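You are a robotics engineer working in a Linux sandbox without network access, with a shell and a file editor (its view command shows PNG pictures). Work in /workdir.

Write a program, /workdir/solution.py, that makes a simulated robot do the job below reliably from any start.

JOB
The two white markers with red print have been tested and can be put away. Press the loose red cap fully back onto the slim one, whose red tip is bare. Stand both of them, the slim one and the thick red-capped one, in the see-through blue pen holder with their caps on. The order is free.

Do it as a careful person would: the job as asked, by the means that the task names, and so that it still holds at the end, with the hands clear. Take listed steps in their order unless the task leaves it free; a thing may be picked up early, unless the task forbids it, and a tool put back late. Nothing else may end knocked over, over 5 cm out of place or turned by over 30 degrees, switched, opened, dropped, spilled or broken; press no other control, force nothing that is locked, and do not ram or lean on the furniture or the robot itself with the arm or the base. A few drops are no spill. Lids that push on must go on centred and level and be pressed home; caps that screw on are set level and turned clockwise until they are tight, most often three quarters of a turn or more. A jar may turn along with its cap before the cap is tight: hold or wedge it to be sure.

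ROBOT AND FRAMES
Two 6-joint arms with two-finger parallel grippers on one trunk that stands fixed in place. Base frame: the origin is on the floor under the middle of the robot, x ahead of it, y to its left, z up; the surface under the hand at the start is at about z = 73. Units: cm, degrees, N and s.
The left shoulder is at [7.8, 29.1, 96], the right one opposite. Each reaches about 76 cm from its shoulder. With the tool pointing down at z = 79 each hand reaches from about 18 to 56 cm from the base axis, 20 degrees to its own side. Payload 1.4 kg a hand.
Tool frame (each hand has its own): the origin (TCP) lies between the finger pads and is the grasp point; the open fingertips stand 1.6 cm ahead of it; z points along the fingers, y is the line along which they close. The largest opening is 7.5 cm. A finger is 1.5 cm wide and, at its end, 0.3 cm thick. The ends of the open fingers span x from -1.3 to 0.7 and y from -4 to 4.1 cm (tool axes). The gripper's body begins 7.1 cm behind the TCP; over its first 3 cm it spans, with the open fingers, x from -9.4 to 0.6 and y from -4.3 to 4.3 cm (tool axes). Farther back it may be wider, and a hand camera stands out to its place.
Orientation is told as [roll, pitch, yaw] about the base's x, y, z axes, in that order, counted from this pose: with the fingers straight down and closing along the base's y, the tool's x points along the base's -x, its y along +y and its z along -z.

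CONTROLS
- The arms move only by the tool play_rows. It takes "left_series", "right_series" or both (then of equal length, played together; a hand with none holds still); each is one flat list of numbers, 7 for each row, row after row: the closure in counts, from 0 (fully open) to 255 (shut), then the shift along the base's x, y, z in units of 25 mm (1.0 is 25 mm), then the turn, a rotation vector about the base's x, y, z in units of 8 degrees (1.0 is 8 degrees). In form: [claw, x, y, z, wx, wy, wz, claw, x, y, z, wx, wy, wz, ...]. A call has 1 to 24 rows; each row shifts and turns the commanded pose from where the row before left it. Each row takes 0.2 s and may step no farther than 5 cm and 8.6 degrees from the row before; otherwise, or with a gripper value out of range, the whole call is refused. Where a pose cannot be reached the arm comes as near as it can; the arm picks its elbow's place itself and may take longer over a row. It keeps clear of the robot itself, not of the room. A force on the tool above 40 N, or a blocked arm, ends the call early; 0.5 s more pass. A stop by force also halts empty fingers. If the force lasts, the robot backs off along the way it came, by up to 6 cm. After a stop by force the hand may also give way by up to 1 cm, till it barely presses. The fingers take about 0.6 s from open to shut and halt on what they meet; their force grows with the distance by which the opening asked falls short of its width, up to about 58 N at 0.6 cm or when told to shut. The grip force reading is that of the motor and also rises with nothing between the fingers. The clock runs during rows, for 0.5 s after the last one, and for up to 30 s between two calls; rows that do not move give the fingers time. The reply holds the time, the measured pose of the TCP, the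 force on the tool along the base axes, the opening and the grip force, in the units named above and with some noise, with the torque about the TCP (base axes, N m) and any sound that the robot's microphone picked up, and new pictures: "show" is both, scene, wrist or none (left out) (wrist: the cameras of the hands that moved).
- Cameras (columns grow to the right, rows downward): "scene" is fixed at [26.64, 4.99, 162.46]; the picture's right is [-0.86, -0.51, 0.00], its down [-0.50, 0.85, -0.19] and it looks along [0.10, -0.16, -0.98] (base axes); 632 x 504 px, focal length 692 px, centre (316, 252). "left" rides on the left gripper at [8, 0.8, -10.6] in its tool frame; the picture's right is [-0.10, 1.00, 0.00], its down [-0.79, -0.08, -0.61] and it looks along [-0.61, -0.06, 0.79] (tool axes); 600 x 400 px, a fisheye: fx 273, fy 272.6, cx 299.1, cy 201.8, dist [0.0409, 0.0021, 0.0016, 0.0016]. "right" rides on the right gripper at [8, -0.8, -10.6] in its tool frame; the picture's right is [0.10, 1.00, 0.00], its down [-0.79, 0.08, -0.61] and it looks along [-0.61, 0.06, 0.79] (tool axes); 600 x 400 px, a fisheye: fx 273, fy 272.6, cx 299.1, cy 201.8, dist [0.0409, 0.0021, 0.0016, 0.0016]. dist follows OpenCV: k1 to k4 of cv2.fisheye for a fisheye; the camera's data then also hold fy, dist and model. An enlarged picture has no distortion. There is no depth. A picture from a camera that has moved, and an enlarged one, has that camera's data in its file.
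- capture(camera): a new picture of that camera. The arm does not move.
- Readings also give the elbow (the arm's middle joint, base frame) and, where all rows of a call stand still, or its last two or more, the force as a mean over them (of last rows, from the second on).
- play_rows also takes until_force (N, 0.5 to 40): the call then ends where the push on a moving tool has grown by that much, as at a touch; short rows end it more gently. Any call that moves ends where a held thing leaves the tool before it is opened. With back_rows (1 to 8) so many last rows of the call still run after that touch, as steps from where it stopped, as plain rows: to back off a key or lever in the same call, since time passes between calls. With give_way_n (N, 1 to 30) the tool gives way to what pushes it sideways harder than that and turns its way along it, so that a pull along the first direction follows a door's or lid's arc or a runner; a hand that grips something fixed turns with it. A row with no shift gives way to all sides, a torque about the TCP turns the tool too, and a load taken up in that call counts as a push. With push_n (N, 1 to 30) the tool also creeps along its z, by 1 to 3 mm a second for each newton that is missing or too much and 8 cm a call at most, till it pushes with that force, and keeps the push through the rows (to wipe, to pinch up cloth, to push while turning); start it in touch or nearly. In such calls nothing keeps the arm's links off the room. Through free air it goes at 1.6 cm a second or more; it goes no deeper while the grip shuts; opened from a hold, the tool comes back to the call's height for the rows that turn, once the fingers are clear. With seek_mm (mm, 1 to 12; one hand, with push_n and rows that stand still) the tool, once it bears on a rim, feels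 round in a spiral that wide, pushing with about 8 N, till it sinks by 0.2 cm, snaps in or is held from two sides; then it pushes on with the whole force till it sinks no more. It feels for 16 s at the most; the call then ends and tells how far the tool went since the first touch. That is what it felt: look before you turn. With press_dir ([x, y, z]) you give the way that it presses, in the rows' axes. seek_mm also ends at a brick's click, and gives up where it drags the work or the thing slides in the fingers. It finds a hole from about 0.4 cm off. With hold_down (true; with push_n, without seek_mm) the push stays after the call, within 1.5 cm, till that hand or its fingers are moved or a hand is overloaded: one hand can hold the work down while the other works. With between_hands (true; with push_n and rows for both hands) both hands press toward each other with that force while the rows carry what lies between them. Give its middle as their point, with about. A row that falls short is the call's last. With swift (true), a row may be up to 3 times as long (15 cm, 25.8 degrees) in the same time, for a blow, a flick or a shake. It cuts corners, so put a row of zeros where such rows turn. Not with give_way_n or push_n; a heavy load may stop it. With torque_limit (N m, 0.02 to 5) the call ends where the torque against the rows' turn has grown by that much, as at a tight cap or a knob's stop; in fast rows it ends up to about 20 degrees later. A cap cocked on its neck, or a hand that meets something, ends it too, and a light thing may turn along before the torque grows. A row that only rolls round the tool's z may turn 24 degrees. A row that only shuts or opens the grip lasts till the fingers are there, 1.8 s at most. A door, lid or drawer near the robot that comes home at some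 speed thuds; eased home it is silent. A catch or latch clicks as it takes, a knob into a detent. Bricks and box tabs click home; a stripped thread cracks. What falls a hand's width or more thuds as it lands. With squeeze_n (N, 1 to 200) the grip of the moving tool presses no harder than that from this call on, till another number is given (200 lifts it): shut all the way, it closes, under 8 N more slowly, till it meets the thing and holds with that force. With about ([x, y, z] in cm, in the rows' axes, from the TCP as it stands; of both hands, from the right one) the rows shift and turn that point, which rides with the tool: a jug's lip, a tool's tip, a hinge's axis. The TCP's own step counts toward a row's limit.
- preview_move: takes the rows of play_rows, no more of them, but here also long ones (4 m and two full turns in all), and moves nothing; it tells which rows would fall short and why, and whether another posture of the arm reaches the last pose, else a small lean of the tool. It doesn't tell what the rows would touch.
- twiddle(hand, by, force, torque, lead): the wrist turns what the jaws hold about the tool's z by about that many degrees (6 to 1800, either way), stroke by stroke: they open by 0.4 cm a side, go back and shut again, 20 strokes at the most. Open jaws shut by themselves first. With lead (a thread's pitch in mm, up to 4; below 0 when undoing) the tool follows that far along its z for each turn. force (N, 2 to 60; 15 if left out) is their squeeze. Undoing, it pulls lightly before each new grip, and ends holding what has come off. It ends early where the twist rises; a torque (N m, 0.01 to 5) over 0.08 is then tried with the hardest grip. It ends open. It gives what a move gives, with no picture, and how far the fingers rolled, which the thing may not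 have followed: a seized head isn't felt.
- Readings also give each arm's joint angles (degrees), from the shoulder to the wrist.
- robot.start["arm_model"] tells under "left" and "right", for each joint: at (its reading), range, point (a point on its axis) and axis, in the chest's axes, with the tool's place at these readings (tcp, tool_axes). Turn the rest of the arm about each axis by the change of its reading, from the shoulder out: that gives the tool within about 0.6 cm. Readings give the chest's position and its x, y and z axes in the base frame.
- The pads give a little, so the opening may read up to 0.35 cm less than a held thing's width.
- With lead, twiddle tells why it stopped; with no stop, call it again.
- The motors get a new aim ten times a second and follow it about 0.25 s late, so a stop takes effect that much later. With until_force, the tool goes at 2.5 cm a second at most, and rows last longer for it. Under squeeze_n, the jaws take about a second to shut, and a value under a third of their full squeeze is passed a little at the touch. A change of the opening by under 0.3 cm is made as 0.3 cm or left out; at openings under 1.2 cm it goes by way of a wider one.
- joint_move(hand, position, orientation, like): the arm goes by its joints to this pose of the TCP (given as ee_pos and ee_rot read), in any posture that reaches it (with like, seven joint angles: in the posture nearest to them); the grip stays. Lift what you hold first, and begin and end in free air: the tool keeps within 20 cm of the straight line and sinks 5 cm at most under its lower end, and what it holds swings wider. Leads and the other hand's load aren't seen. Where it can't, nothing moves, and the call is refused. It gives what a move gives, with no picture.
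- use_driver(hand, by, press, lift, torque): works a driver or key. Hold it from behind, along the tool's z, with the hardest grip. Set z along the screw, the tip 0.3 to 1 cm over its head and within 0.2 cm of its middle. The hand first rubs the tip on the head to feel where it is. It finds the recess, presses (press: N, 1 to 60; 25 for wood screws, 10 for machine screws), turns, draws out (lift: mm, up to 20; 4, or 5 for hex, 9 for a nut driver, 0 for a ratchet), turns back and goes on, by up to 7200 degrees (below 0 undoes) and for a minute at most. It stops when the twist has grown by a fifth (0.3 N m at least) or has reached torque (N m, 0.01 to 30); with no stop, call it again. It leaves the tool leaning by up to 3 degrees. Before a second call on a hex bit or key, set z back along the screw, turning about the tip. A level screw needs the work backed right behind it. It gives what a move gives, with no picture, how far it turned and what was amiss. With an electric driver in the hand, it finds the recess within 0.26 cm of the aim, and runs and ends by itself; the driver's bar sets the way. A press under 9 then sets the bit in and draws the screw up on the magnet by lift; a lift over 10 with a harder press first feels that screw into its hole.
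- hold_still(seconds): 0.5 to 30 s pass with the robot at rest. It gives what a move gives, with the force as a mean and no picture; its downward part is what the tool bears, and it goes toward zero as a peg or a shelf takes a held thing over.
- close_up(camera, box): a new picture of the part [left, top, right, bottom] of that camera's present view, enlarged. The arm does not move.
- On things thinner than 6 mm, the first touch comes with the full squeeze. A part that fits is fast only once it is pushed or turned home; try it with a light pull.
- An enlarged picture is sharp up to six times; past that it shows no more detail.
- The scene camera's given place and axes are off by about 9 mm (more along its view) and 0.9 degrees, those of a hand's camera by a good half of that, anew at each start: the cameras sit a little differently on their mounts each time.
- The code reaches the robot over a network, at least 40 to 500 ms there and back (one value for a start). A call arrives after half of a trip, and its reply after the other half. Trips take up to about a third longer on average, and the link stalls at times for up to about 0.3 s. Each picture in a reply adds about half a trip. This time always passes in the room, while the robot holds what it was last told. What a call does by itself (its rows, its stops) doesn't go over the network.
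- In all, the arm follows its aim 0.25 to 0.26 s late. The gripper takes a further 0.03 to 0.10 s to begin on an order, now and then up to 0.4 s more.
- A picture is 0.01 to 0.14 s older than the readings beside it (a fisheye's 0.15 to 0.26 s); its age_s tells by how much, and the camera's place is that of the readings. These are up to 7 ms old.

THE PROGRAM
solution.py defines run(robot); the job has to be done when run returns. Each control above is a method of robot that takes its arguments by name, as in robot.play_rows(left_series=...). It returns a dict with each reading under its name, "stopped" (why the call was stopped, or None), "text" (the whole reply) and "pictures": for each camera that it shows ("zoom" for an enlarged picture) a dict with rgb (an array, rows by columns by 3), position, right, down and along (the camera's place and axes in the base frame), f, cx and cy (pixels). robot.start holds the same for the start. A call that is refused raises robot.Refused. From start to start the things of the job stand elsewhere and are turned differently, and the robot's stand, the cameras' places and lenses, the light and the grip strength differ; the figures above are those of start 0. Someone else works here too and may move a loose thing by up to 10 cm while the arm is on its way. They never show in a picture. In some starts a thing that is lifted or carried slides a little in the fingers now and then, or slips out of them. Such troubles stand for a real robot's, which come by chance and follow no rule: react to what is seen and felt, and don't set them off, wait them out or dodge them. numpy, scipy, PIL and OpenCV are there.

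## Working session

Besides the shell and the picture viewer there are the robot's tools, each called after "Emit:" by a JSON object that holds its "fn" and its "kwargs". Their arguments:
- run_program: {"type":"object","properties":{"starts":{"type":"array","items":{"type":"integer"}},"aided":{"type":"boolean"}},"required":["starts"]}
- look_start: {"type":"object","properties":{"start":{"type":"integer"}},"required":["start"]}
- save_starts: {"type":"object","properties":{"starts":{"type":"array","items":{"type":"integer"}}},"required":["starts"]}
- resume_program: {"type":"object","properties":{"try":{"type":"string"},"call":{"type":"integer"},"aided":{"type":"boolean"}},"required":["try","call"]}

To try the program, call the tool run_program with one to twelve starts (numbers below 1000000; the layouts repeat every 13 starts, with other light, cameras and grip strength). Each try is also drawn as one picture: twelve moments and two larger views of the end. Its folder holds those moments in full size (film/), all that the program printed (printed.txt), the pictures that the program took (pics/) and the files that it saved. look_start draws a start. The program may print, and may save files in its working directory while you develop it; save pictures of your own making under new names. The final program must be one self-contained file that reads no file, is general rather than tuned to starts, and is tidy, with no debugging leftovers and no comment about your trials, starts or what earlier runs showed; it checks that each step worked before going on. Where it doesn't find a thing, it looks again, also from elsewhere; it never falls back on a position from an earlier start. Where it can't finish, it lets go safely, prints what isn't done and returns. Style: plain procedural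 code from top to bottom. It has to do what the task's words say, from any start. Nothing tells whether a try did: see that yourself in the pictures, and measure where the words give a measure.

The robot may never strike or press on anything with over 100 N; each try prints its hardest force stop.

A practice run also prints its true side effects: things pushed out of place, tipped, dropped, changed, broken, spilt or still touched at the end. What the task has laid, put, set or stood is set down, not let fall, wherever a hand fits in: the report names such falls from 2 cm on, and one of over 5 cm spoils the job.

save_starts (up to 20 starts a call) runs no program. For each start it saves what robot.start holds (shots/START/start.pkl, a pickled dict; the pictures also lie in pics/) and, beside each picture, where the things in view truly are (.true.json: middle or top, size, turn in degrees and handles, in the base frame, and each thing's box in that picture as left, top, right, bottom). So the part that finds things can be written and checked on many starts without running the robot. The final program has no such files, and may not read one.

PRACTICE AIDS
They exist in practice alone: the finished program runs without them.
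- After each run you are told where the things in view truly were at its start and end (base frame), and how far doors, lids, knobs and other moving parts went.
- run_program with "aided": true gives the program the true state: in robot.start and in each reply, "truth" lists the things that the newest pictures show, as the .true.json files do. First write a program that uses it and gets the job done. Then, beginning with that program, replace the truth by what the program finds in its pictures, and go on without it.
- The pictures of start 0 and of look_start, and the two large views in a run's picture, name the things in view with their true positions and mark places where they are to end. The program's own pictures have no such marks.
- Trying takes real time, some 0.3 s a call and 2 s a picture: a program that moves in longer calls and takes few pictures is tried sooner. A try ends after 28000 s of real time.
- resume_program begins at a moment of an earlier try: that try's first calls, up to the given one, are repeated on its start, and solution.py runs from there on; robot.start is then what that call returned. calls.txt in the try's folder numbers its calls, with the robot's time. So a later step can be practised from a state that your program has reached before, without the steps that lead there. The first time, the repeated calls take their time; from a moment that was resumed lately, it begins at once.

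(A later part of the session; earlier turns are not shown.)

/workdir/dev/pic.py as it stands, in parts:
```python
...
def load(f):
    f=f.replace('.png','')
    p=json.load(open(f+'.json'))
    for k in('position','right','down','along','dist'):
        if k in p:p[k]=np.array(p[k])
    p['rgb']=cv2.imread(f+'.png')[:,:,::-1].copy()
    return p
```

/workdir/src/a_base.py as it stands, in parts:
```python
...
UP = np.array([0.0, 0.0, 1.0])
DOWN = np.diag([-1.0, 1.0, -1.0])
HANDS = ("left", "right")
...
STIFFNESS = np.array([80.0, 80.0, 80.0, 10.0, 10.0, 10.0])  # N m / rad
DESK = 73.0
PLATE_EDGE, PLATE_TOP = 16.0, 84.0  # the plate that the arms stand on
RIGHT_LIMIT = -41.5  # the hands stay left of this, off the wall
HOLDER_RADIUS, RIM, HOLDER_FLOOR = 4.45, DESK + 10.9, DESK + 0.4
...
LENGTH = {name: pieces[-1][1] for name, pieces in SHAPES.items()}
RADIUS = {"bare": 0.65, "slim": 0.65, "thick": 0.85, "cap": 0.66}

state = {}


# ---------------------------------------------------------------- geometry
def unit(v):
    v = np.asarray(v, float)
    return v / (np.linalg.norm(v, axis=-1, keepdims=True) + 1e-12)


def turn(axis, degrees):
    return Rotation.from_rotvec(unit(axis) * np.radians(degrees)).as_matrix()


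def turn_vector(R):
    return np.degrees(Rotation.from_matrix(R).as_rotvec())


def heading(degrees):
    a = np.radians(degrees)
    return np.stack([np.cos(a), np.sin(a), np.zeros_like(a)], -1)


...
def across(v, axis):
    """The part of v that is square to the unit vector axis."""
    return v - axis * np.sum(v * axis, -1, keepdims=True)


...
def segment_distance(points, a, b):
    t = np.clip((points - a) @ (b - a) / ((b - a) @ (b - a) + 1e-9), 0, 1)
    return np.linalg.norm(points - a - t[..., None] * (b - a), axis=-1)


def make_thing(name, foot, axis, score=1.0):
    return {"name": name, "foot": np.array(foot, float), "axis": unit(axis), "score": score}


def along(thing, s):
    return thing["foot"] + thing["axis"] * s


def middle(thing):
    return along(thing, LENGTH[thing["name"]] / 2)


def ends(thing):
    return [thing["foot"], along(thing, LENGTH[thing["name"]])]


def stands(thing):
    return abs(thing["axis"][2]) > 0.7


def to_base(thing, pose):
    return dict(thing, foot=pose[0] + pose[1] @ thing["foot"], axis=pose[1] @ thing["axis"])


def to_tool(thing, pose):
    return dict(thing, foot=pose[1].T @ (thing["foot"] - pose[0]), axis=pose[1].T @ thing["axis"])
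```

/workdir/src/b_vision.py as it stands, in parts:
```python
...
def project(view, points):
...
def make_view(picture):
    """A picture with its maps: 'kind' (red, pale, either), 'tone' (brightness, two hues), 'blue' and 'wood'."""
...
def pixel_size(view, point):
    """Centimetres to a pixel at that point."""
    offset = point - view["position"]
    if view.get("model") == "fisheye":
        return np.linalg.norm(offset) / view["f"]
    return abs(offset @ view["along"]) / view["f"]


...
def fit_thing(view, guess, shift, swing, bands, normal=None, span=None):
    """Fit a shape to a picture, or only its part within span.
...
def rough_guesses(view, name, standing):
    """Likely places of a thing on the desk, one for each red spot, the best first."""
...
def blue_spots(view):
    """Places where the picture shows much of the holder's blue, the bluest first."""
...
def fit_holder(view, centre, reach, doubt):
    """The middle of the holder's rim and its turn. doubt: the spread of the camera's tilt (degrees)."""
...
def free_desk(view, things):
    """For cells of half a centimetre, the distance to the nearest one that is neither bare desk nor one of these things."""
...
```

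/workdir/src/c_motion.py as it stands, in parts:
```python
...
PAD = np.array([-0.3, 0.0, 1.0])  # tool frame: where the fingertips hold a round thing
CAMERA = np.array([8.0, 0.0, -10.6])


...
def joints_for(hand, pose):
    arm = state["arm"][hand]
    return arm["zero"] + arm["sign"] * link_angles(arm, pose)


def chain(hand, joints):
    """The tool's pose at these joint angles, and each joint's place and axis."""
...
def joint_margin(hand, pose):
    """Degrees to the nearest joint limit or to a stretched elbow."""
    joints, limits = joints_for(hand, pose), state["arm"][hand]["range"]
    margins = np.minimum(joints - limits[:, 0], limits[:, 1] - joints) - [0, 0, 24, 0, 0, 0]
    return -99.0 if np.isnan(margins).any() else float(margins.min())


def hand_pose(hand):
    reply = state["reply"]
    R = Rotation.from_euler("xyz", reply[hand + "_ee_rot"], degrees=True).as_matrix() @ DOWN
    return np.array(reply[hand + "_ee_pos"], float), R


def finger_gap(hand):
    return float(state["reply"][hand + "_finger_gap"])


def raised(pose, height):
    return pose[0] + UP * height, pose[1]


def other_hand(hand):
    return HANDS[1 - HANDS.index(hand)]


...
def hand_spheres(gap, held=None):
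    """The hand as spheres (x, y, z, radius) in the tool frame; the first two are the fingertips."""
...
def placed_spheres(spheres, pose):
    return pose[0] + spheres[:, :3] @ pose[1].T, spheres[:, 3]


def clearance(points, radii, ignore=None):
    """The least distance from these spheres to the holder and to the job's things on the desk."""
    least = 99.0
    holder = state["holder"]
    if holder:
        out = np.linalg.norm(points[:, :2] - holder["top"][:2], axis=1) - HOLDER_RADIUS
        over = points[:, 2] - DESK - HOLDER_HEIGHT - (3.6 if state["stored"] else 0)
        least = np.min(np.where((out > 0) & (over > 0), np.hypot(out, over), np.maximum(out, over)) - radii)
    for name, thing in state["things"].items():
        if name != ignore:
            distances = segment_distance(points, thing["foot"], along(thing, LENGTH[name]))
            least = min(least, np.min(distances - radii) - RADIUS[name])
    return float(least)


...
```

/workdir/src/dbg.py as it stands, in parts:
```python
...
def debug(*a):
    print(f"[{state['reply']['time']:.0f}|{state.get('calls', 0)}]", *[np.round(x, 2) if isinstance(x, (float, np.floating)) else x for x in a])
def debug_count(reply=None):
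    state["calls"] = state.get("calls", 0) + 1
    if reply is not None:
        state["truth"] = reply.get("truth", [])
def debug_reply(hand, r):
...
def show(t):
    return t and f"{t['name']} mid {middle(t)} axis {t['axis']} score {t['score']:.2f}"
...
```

View /workdir/dev/a.png

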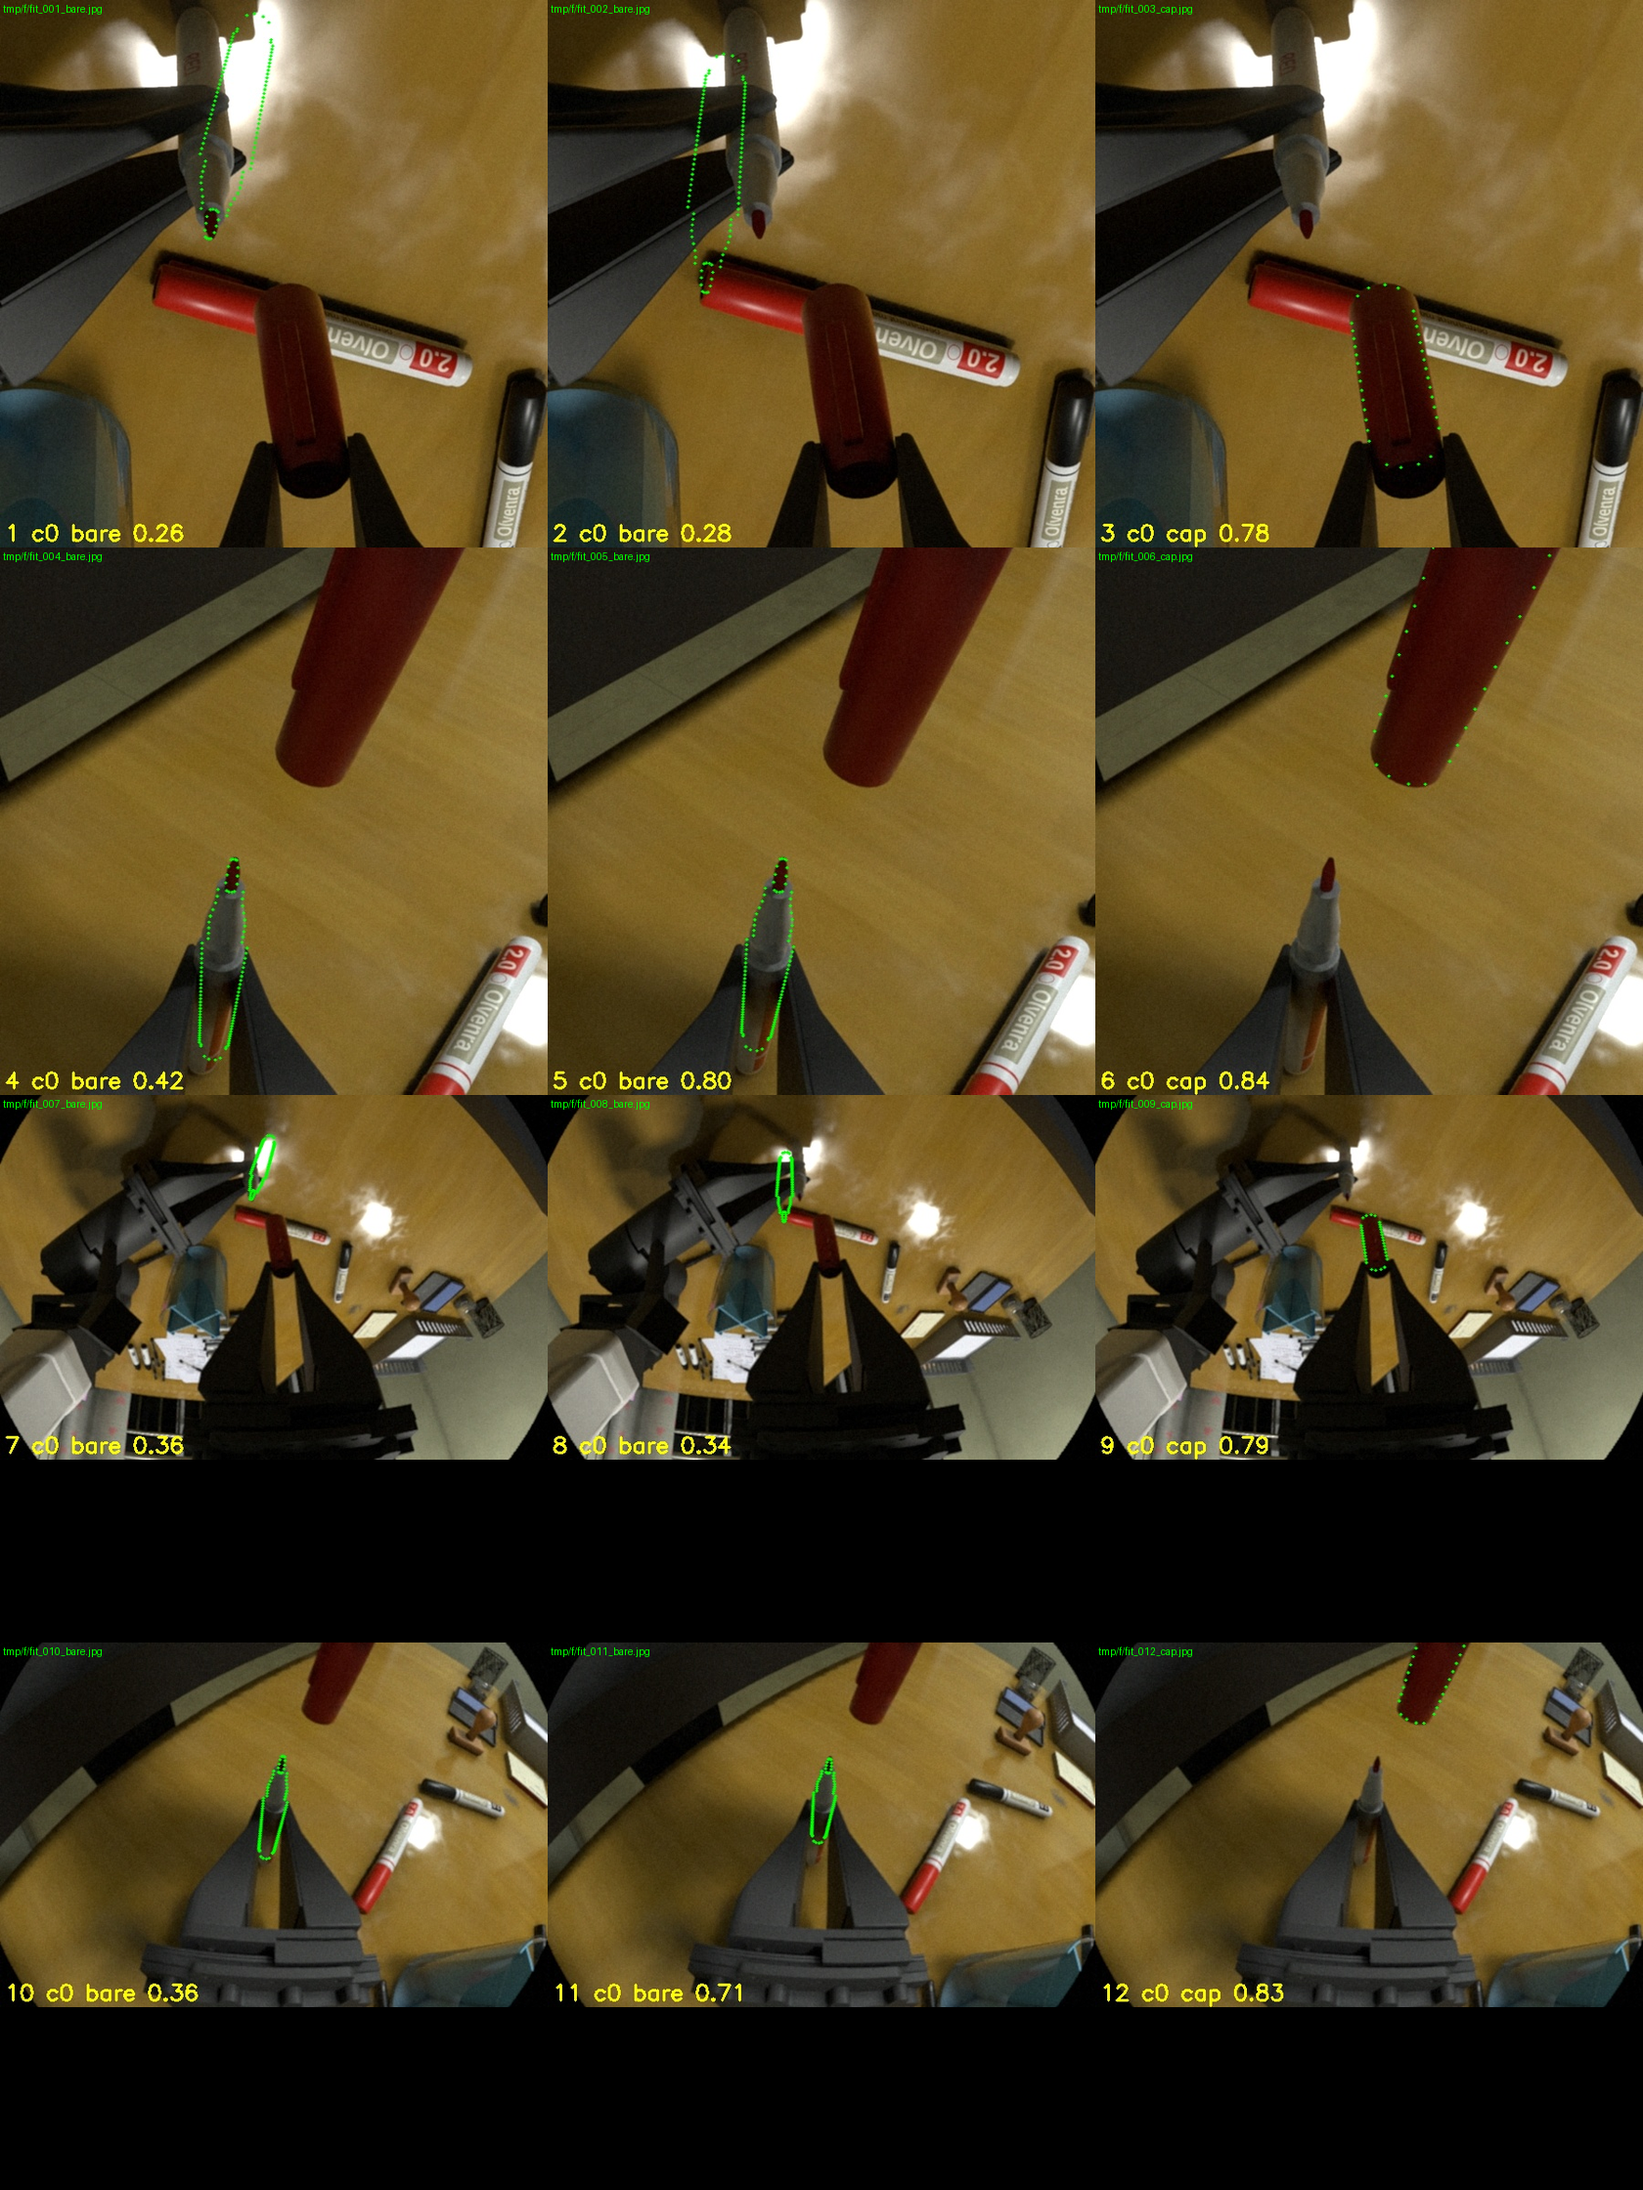

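```bash
cd /workdir && python3 - <<'EOF'
s=open('src/c_motion.py').read()
head=s[:s.index('def clearance(points')]
tail='''def outside(out, over):
    """The distance to a block for points so far out from its side and over its top."""
    return np.where((out > 0) & (over > 0), np.hypot(out, over), np.maximum(out, over))


def clearance(points, radii, ignore=None):
    """The least distance from these spheres to the robot's plate, the wall, the holder and the job's things."""
    distances = [outside(points[:, 0] - PLATE_EDGE, points[:, 2] - PLATE_TOP), points[:, 1] - RIGHT_LIMIT]
    if state["holder"]:
        top = state["holder"]["top"]
        distances.append(outside(np.linalg.norm((points - top)[:, :2], axis=1) - HOLDER_RADIUS, points[:, 2] - RIM))
        for offset in state["stored"].values():
            distances.append(segment_distance(points, top + offset, top + offset + 1.7 * UP) - 2.0)
    for name, thing in state["things"].items():
        if name != ignore:
            distances.append(segment_distance(points, *ends(thing)) - RADIUS[name])
    return float(np.min(np.array(distances) - radii))


def distance_between(first, second):
    """The least distance between two sets of placed spheres."""
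    return float(np.min(np.linalg.norm(first[0][:, None] - second[0], axis=2) - first[1][:, None] - second[1]))


# ---------------------------------------------------------------- moving

def play(hand, poses, rest=0, **options):
    """Take the aim through these poses, a row for each. False if the arm stopped short or lost what it held."""
    rows, (p0, R0) = [], state["aim"][hand]
    for p, R in poses:
        rows.append([state["claw"][hand], *((p - p0) / 2.5), *(turn_vector(R @ R0.T) / 8)])
        p0, R0 = p, R
    rows += [[state["claw"][hand], 0, 0, 0, 0, 0, 0]] * rest
    state["aim"][hand] = p0, R0
    for i in range(0, len(rows), 24):
        series = [float(v) for row in rows[i:i + 24] for v in row]
        reply = state["reply"] = state["robot"].play_rows(**{hand + "_series": series}, **options)
        debug_reply(hand, reply)
        dropped = [side for side in HANDS if state["held"][side] and finger_gap(side) < 0.6]
        for side in dropped:
            state["held"][side] = None
        if reply["stopped"] or "out of reach" in reply["text"] or (dropped and i + 24 < len(rows)):
            state["aim"][hand] = hand_pose(hand)
            return False
        if dropped:
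            return False
    return True


def move(hand, pose, step=2.0):
    """Take the aim along a straight line."""
    p0, R0 = state["aim"][hand]
    shift, swing = pose[0] - p0, turn_vector(pose[1] @ R0.T)
    n = int(max(np.linalg.norm(shift) / step, np.linalg.norm(swing) / 6)) + 1
    return play(hand, [(p0 + shift * i / n, Rotation.from_rotvec(np.radians(swing) * i / n).as_matrix() @ R0)
                       for i in range(1, n + 1)])


def steer(hand, pose, step=1.0):
    """Move the aim by as much as the measured pose is off the wanted one."""
    (p, R), (aim_p, aim_R) = hand_pose(hand), state["aim"][hand]
    return move(hand, (aim_p + pose[0] - p, pose[1] @ R.T @ aim_R), step)


def settle(hand, pose, tolerance=0.12, tries=4):
    """Bring the measured pose to the wanted one, against the joints' friction."""
    for _ in range(tries):
        p, R = hand_pose(hand)
        if np.linalg.norm(pose[0] - p) < tolerance and np.linalg.norm(turn_vector(pose[1] @ R.T)) < 8 * tolerance:
            break
        if not steer(hand, pose) or np.linalg.norm(state["aim"][hand][0] - hand_pose(hand)[0]) > 2.0:
            return False
    return True


def set_opening(hand, gap):
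    """The fingers go to this opening with the hand's next move."""
    state["claw"][hand] = 255 * (1 - gap / 7.5)


def grip(hand, gap, squeeze=200):
    """Open the fingers to gap, or shut them with 0."""
    set_opening(hand, gap)
    play(hand, [], 2, squeeze_n=squeeze)


def joint_path(hand, poses):
    """Row-sized steps from pose to pose, even in the joints; None if one is out of reach."""
    path = []
    for a, b in zip(poses, poses[1:]):
        qa, qb = joints_for(hand, a), joints_for(hand, b)
        if np.isnan(qa + qb).any():
            return None
        if np.abs(qb - qa).max() < 0.01:
            continue
        n = int(max(np.abs(qb - qa).max() / 9, np.linalg.norm(b[0] - a[0]) / 3.5)) + 1
        while True:
            leg = [chain(hand, qa + (qb - qa) * i / n)[0] for i in range(1, n)] + [b]
            if all(np.linalg.norm(d[0] - c[0]) < 3.8 and np.trace(d[1] @ c[1].T) > 1 + 2 * np.cos(np.radians(8.4))
                   for c, d in zip([a] + leg, leg)):
                break
            n += 1 + n // 10
        path += leg
    return path


def lifted(hand, pose, spheres, floor):
    """The pose raised till all of the hand is above floor, drawn toward the shoulder if reach needs it."""
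    points, radii = placed_spheres(spheres, pose)
    p, R = raised(pose, max(0.0, floor - np.min(points[:, 2] - radii)))
    inward = unit(across(state["arm"][hand]["base"] - p, UP))
    options = [(p + inward * d, R) for d in (0, 2, 4, 7, 10, 14, -3, -6)]
    return next((o for o in options if joint_margin(hand, o) > 0), pose)


def parking_pose(hand):
    side = 1 if hand == "left" else -1
    place = [31.0, side * 24.0, 88.0] if state["held"][hand] else [25.0, side * 30.0, 95.0]
    return np.array(place), turn([0, 1, 0], -10) @ DOWN


def travel(hand, goal):
    """Go to a pose over the things on the desk, by the shortest of a few ways that keeps clear."""
    if joint_margin(hand, goal) < 0:
        return False
    start, other = state["aim"][hand], other_hand(hand)
    spheres = hand_spheres(max(finger_gap(hand), 7.5 * (1 - state["claw"][hand] / 255)), state["held"][hand])
    neighbour = placed_spheres(hand_spheres(finger_gap(other), state["held"][other]), hand_pose(other))

    def room(pose):
        points, radii = placed_spheres(spheres, pose)
        return np.array([clearance(points, radii), distance_between((points, radii), neighbour),
                         np.min(points[:, 2] - radii) - DESK - 6])

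    wanted = np.minimum(3.0, np.minimum(room(start), room(goal)) - 0.3)
    best, best_room = None, -np.inf
    for floor, detour in [(9, 0), (13, 0), (18, 0), (24, 0), (18, 1)]:
        stops = [start, lifted(hand, start, spheres, DESK + floor)] + [raised(parking_pose(hand), 6)] * detour
        path = joint_path(hand, stops + [lifted(hand, goal, spheres, DESK + floor), goal])
        if path is not None:
            spare = min(np.min(room(pose) - wanted) for pose in [start] + path)
            if spare > best_room:
                best, best_room = path, spare
            if spare >= 0:
                break
    debug("travel", hand, goal[0], "rows", best and len(best), "spare", best_room)
    return best_room > -1.5 and play(hand, best)


def park(hand):
    if not state["held"][hand]:
        set_opening(hand, max(OPENING, finger_gap(hand)))
    if np.linalg.norm(state["aim"][hand][0] - parking_pose(hand)[0]) > 1 and not travel(hand, parking_pose(hand)):
        move(hand, raised(hand_pose(hand), 5))
        travel(hand, parking_pose(hand))


def lower(hand, pose, beyond, step=0.4):
    """Go straight down to the pose and at most `beyond` farther, till something bears the hand.

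    Returns how far above the pose the hand came to rest; None if it met nothing or was stopped."""
    free_lags = []
    while True:
        before = hand_pose(hand)[0]
        if before[2] < pose[0][2] - beyond:
            return None
        aim_p, aim_R = state["aim"][hand]
        usual = np.median(free_lags) if free_lags else 0.25
        correction = np.clip(0.6 * (pose[0] - before), -0.25, 0.25) * [1, 1, 0] * (before[2] - aim_p[2] < usual + 0.3)
        if not move(hand, (aim_p + correction - UP * step, aim_R)):
            return None
        height = hand_pose(hand)[0][2]
        lag = height - state["aim"][hand][0][2]
        if before[2] - height > 0.6 * step:
            free_lags.append(lag)
        if lag > 1.6 or (before[2] - height < 0.4 * step and lag > max(0.75, usual + 0.5)):
            return float(height - pose[0][2])


def pushing_aim(hand, pose, point, force):
    """The aim that makes the soft joints hold the pose while the hand pushes at a point with that force (N)."""
    joints = joints_for(hand, pose)
    (p0, R0), places, axes = chain(hand, joints)
    torques = np.cross(axes, (point - places) / 100) @ force
    p, R = chain(hand, joints + np.degrees(torques / STIFFNESS))[0]
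    return pose[0] + p - p0, R @ R0.T @ pose[1]
'''
head=head.replace('''CAMERA = np.array([8.0, 0.0, -10.6])
''','''OPENING = 4.0  # of the fingers, to take a thing or let it go
''')
open('src/c_motion.py','w').write(head+tail)
EOF
cat > src/d_look.py <<'EOF'


# ---------------------------------------------------------------- looking

def look(camera):
    reply = state["robot"].capture(camera=camera)
    debug_count(reply)
    return make_view(reply["pictures"][camera])


def camera_view(camera, pose=None):
    """A camera's data as it stands now, or with its hand at that pose."""
    view = state["robot"].start["pictures"][camera]
    if camera not in HANDS:
        return view
    (p, R), (offset, axes) = pose or hand_pose(camera), state["lens"][camera]
    right, down, ahead = axes @ R.T
    return dict(view, position=p + R @ offset, right=right, down=down, along=ahead)


def look_closely(camera, points, margin):
    """An enlarged view of these points, with margin (cm) all round; the plain view if they fill it."""
    view, points = camera_view(camera), np.array(points)
    pixels, size = project(view, points), np.array(view["rgb"].shape[1::-1])
    pad = margin / pixel_size(view, points.mean(0))
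    low, high = np.maximum(pixels.min(0) - pad, 0), np.minimum(pixels.max(0) + pad, size)
    if np.min(high - low) < 12 or np.max(high - low) > 330:
        return look(camera)
    reply = state["robot"].close_up(camera=camera, box=[int(v) for v in (*low, *high)])
    debug_count(reply)
    return make_view(reply["pictures"]["zoom"])


def viewing_pose(hand, target, bearing, slope, distance):
    """The pose from which the hand's camera sees the target along that bearing, looking down at that slope."""
    def sight(degrees):
        return heading(bearing) * np.cos(np.radians(degrees)) - UP * np.sin(np.radians(degrees))

    offset, axes = state["lens"][hand]
    ahead, right = sight(slope - 20), heading(bearing + 90)
    R = Rotation.from_matrix(np.array([right, np.cross(ahead, right), ahead]).T @ axes).as_matrix()
    return target - distance * sight(slope) - R @ offset, R


def on_desk(thing, view):
    """The thing slid along the line of sight to where it rests on the desk."""
    name, ray = thing["name"], middle(thing) - view["position"]
    height, axis = (LENGTH[name] / 2, UP) if stands(thing) else (RADIUS[name], unit(across(thing["axis"], UP)))
    centre = view["position"] + ray * (DESK + height - view["position"][2]) / ray[2]
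    return make_thing(name, centre - axis * LENGTH[name] / 2, axis, thing["score"])


def is_taken(view, guess):
    """Is the guess's red part just the sight of another thing that is known?"""
    pixel = project(view, along(guess, LENGTH[guess["name"]] - (0.4 if guess["name"] == "bare" else 2.1)))
    known = [ends(thing) for thing in state["things"].values()]
    known += [ends(to_base(state["held"][hand], hand_pose(hand))) for hand in HANDS if state["held"][hand]]
    reaches = [1.3] * len(known)
    if state["stored"] and state["holder"]:
        known.append([state["holder"]["top"] - 8 * UP, state["holder"]["top"] + 2 * UP])
        reaches.append(HOLDER_RADIUS)
    return any(segment_distance(pixel, *project(view, line)) * pixel_size(view, line[1]) < reach
               for line, reach in zip(known, reaches))


def find_thing(camera, view, name):
    """The thing as it lies or stands on the desk; None if this camera does not show it."""
    guesses = rough_guesses(view, name, False) + (rough_guesses(view, name, True) if name == "cap" else [])
    guesses = sorted((g for g in guesses if g["score"] > 0.2 and not is_taken(view, g)), key=lambda g: -g["score"])
    fits = []
    for guess in guesses[:4]:
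        if fits and max(fit["score"] for fit in fits) > SURE:
            break
        close = look_closely(camera, ends(guess), 2.5)
        fits.append(on_desk(fit_thing(close, guess, [0.6, 0.5, 0.8], [2 if stands(guess) else 6, 2], [0.4, 0.2, 0.1]), close))
        debug("   find", camera, "rough", guess["score"], show(fits[-1]))
    return max((fit for fit in fits if fit["score"] > SEEN), key=lambda fit: fit["score"], default=None)


def find_holder(camera, view):
    for spot in blue_spots(view):
        close = look_closely(camera, [spot], 9)
        holder = fit_holder(close, spot, 4, 3 if camera in HANDS else 0.7)
        debug("   holder", holder)
        if holder["score"] > HOLDER_SEEN:
            ray = holder["top"] - close["position"]
            return dict(holder, top=holder["top"] + ray * (RIM - holder["top"][2]) / ray[2])
    return None


def survey(names, lookouts):
    """Find the holder and these things, with the scene camera and then from the lookouts. True if all are found."""
    for hand in HANDS:
        park(hand)
    state["things"], state["holder"] = {}, None
    for camera, pose in [("scene", None)] + lookouts:
        if pose and not travel(camera, pose):
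            continue
        view = look(camera)
        state["holder"] = state["holder"] or find_holder(camera, view)
        for name in names:
            thing = state["things"].get(name) or find_thing(camera, view, name)
            if thing:
                state["things"][name] = thing
        if pose:
            park(camera)
        else:
            state["free"] = free_desk(view, state["things"].values())
        if state["holder"] and len(state["things"]) == len(names):
            return True
    return False


def check_grip(hand):
    """Measure how the held thing sits in the fingers. False if it is not there."""
    if not state["held"][hand]:
        return False
    pose = hand_pose(hand)
    guess = to_base(state["held"][hand], pose)
    view = look_closely(hand, ends(guess), 2)
    fit = fit_thing(view, guess, [0.6, 0.25, 0.2], [2, 4], [0.4, 0.2, 0.1, 0.05], normal=pose[1][:, 1])
    debug("   grip", hand, state["held"][hand], "->", to_tool(fit, pose), "gap", finger_gap(hand))
    if fit["score"] > HELD:
        state["held"][hand] = to_tool(fit, pose)
    return fit["score"] > HELD
EOF
python3 - <<'EOF'
s=open('/workdir/src/a_base.py').read()
s=s.replace('''
state = {}
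''','''
# How well an outline has to fit a picture, from 0 to 1.
SURE, SEEN, HELD, HOLDER_SEEN = 0.7, 0.45, 0.3, 0.38

state = {}
''').replace("PLATE_EDGE, PLATE_TOP = 16.0, 84.0","PLATE_EDGE, PLATE_TOP = 16.7, 84.0")
open('/workdir/src/a_base.py','w').write(s)
EOF
python3 - <<'EOF'
import pickle
st=pickle.load(open('/workdir/shots/0/start.pkl','rb'))
print(st['arm_model']['left']['range'], st.keys())
print({k:(v if k!='rgb' else v.shape) for k,v in st['pictures']['left'].items()})
import json
print(json.load(open('/workdir/runs/005_start3/pics/072_zoom.json')))
EOF
```

```text
[[-148.0, 173.0], [-88.0, 118.0], [0.0, 0.0], [2.0, 175.0], [-88.0, 88.0], [2.0, 178.0], [-118.0, 118.0]] dict_keys(['stopped', 'text', 'time', 'left_ee_pos', 'left_ee_rot', 'left_ft_force', 'left_torque', 'left_finger_gap', 'left_grip_force', 'left_joint angles', 'left_elbow', 'right_ee_pos', 'right_ee_rot', 'right_ft_force', 'right_torque', 'right_finger_gap', 'right_grip_force', 'right_joint angles', 'right_elbow', 'chest position', 'chest axes', 'pictures', 'arm_model'])
{'position': array([ 29.29,  13.91, 103.58]), 'right': array([ 0.1009,  0.9948, -0.0101]), 'down': array([ 0.7826, -0.073 ,  0.6182]), 'along': array([ 0.6143, -0.0703, -0.7859]), 'f': 273.0, 'cx': 299.1, 'cy': 201.8, 'fy': 272.6, 'dist': array([0.0409, 0.0021, 0.0016, 0.0016]), 'model': 'fisheye', 'age_s': 0.207, 'rgb': (400, 600, 3)}
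{'position': [22.49, -6.69, 101.64], 'right': [-0.3441, 0.9355, 0.0801], 'down': [0.6462, 0.1741, 0.7431], 'along': [0.6812, 0.3074, -0.6644], 'f': 885.1, 'cx': 307.4, 'cy': 546.7, 'age_s': 0.214}
```

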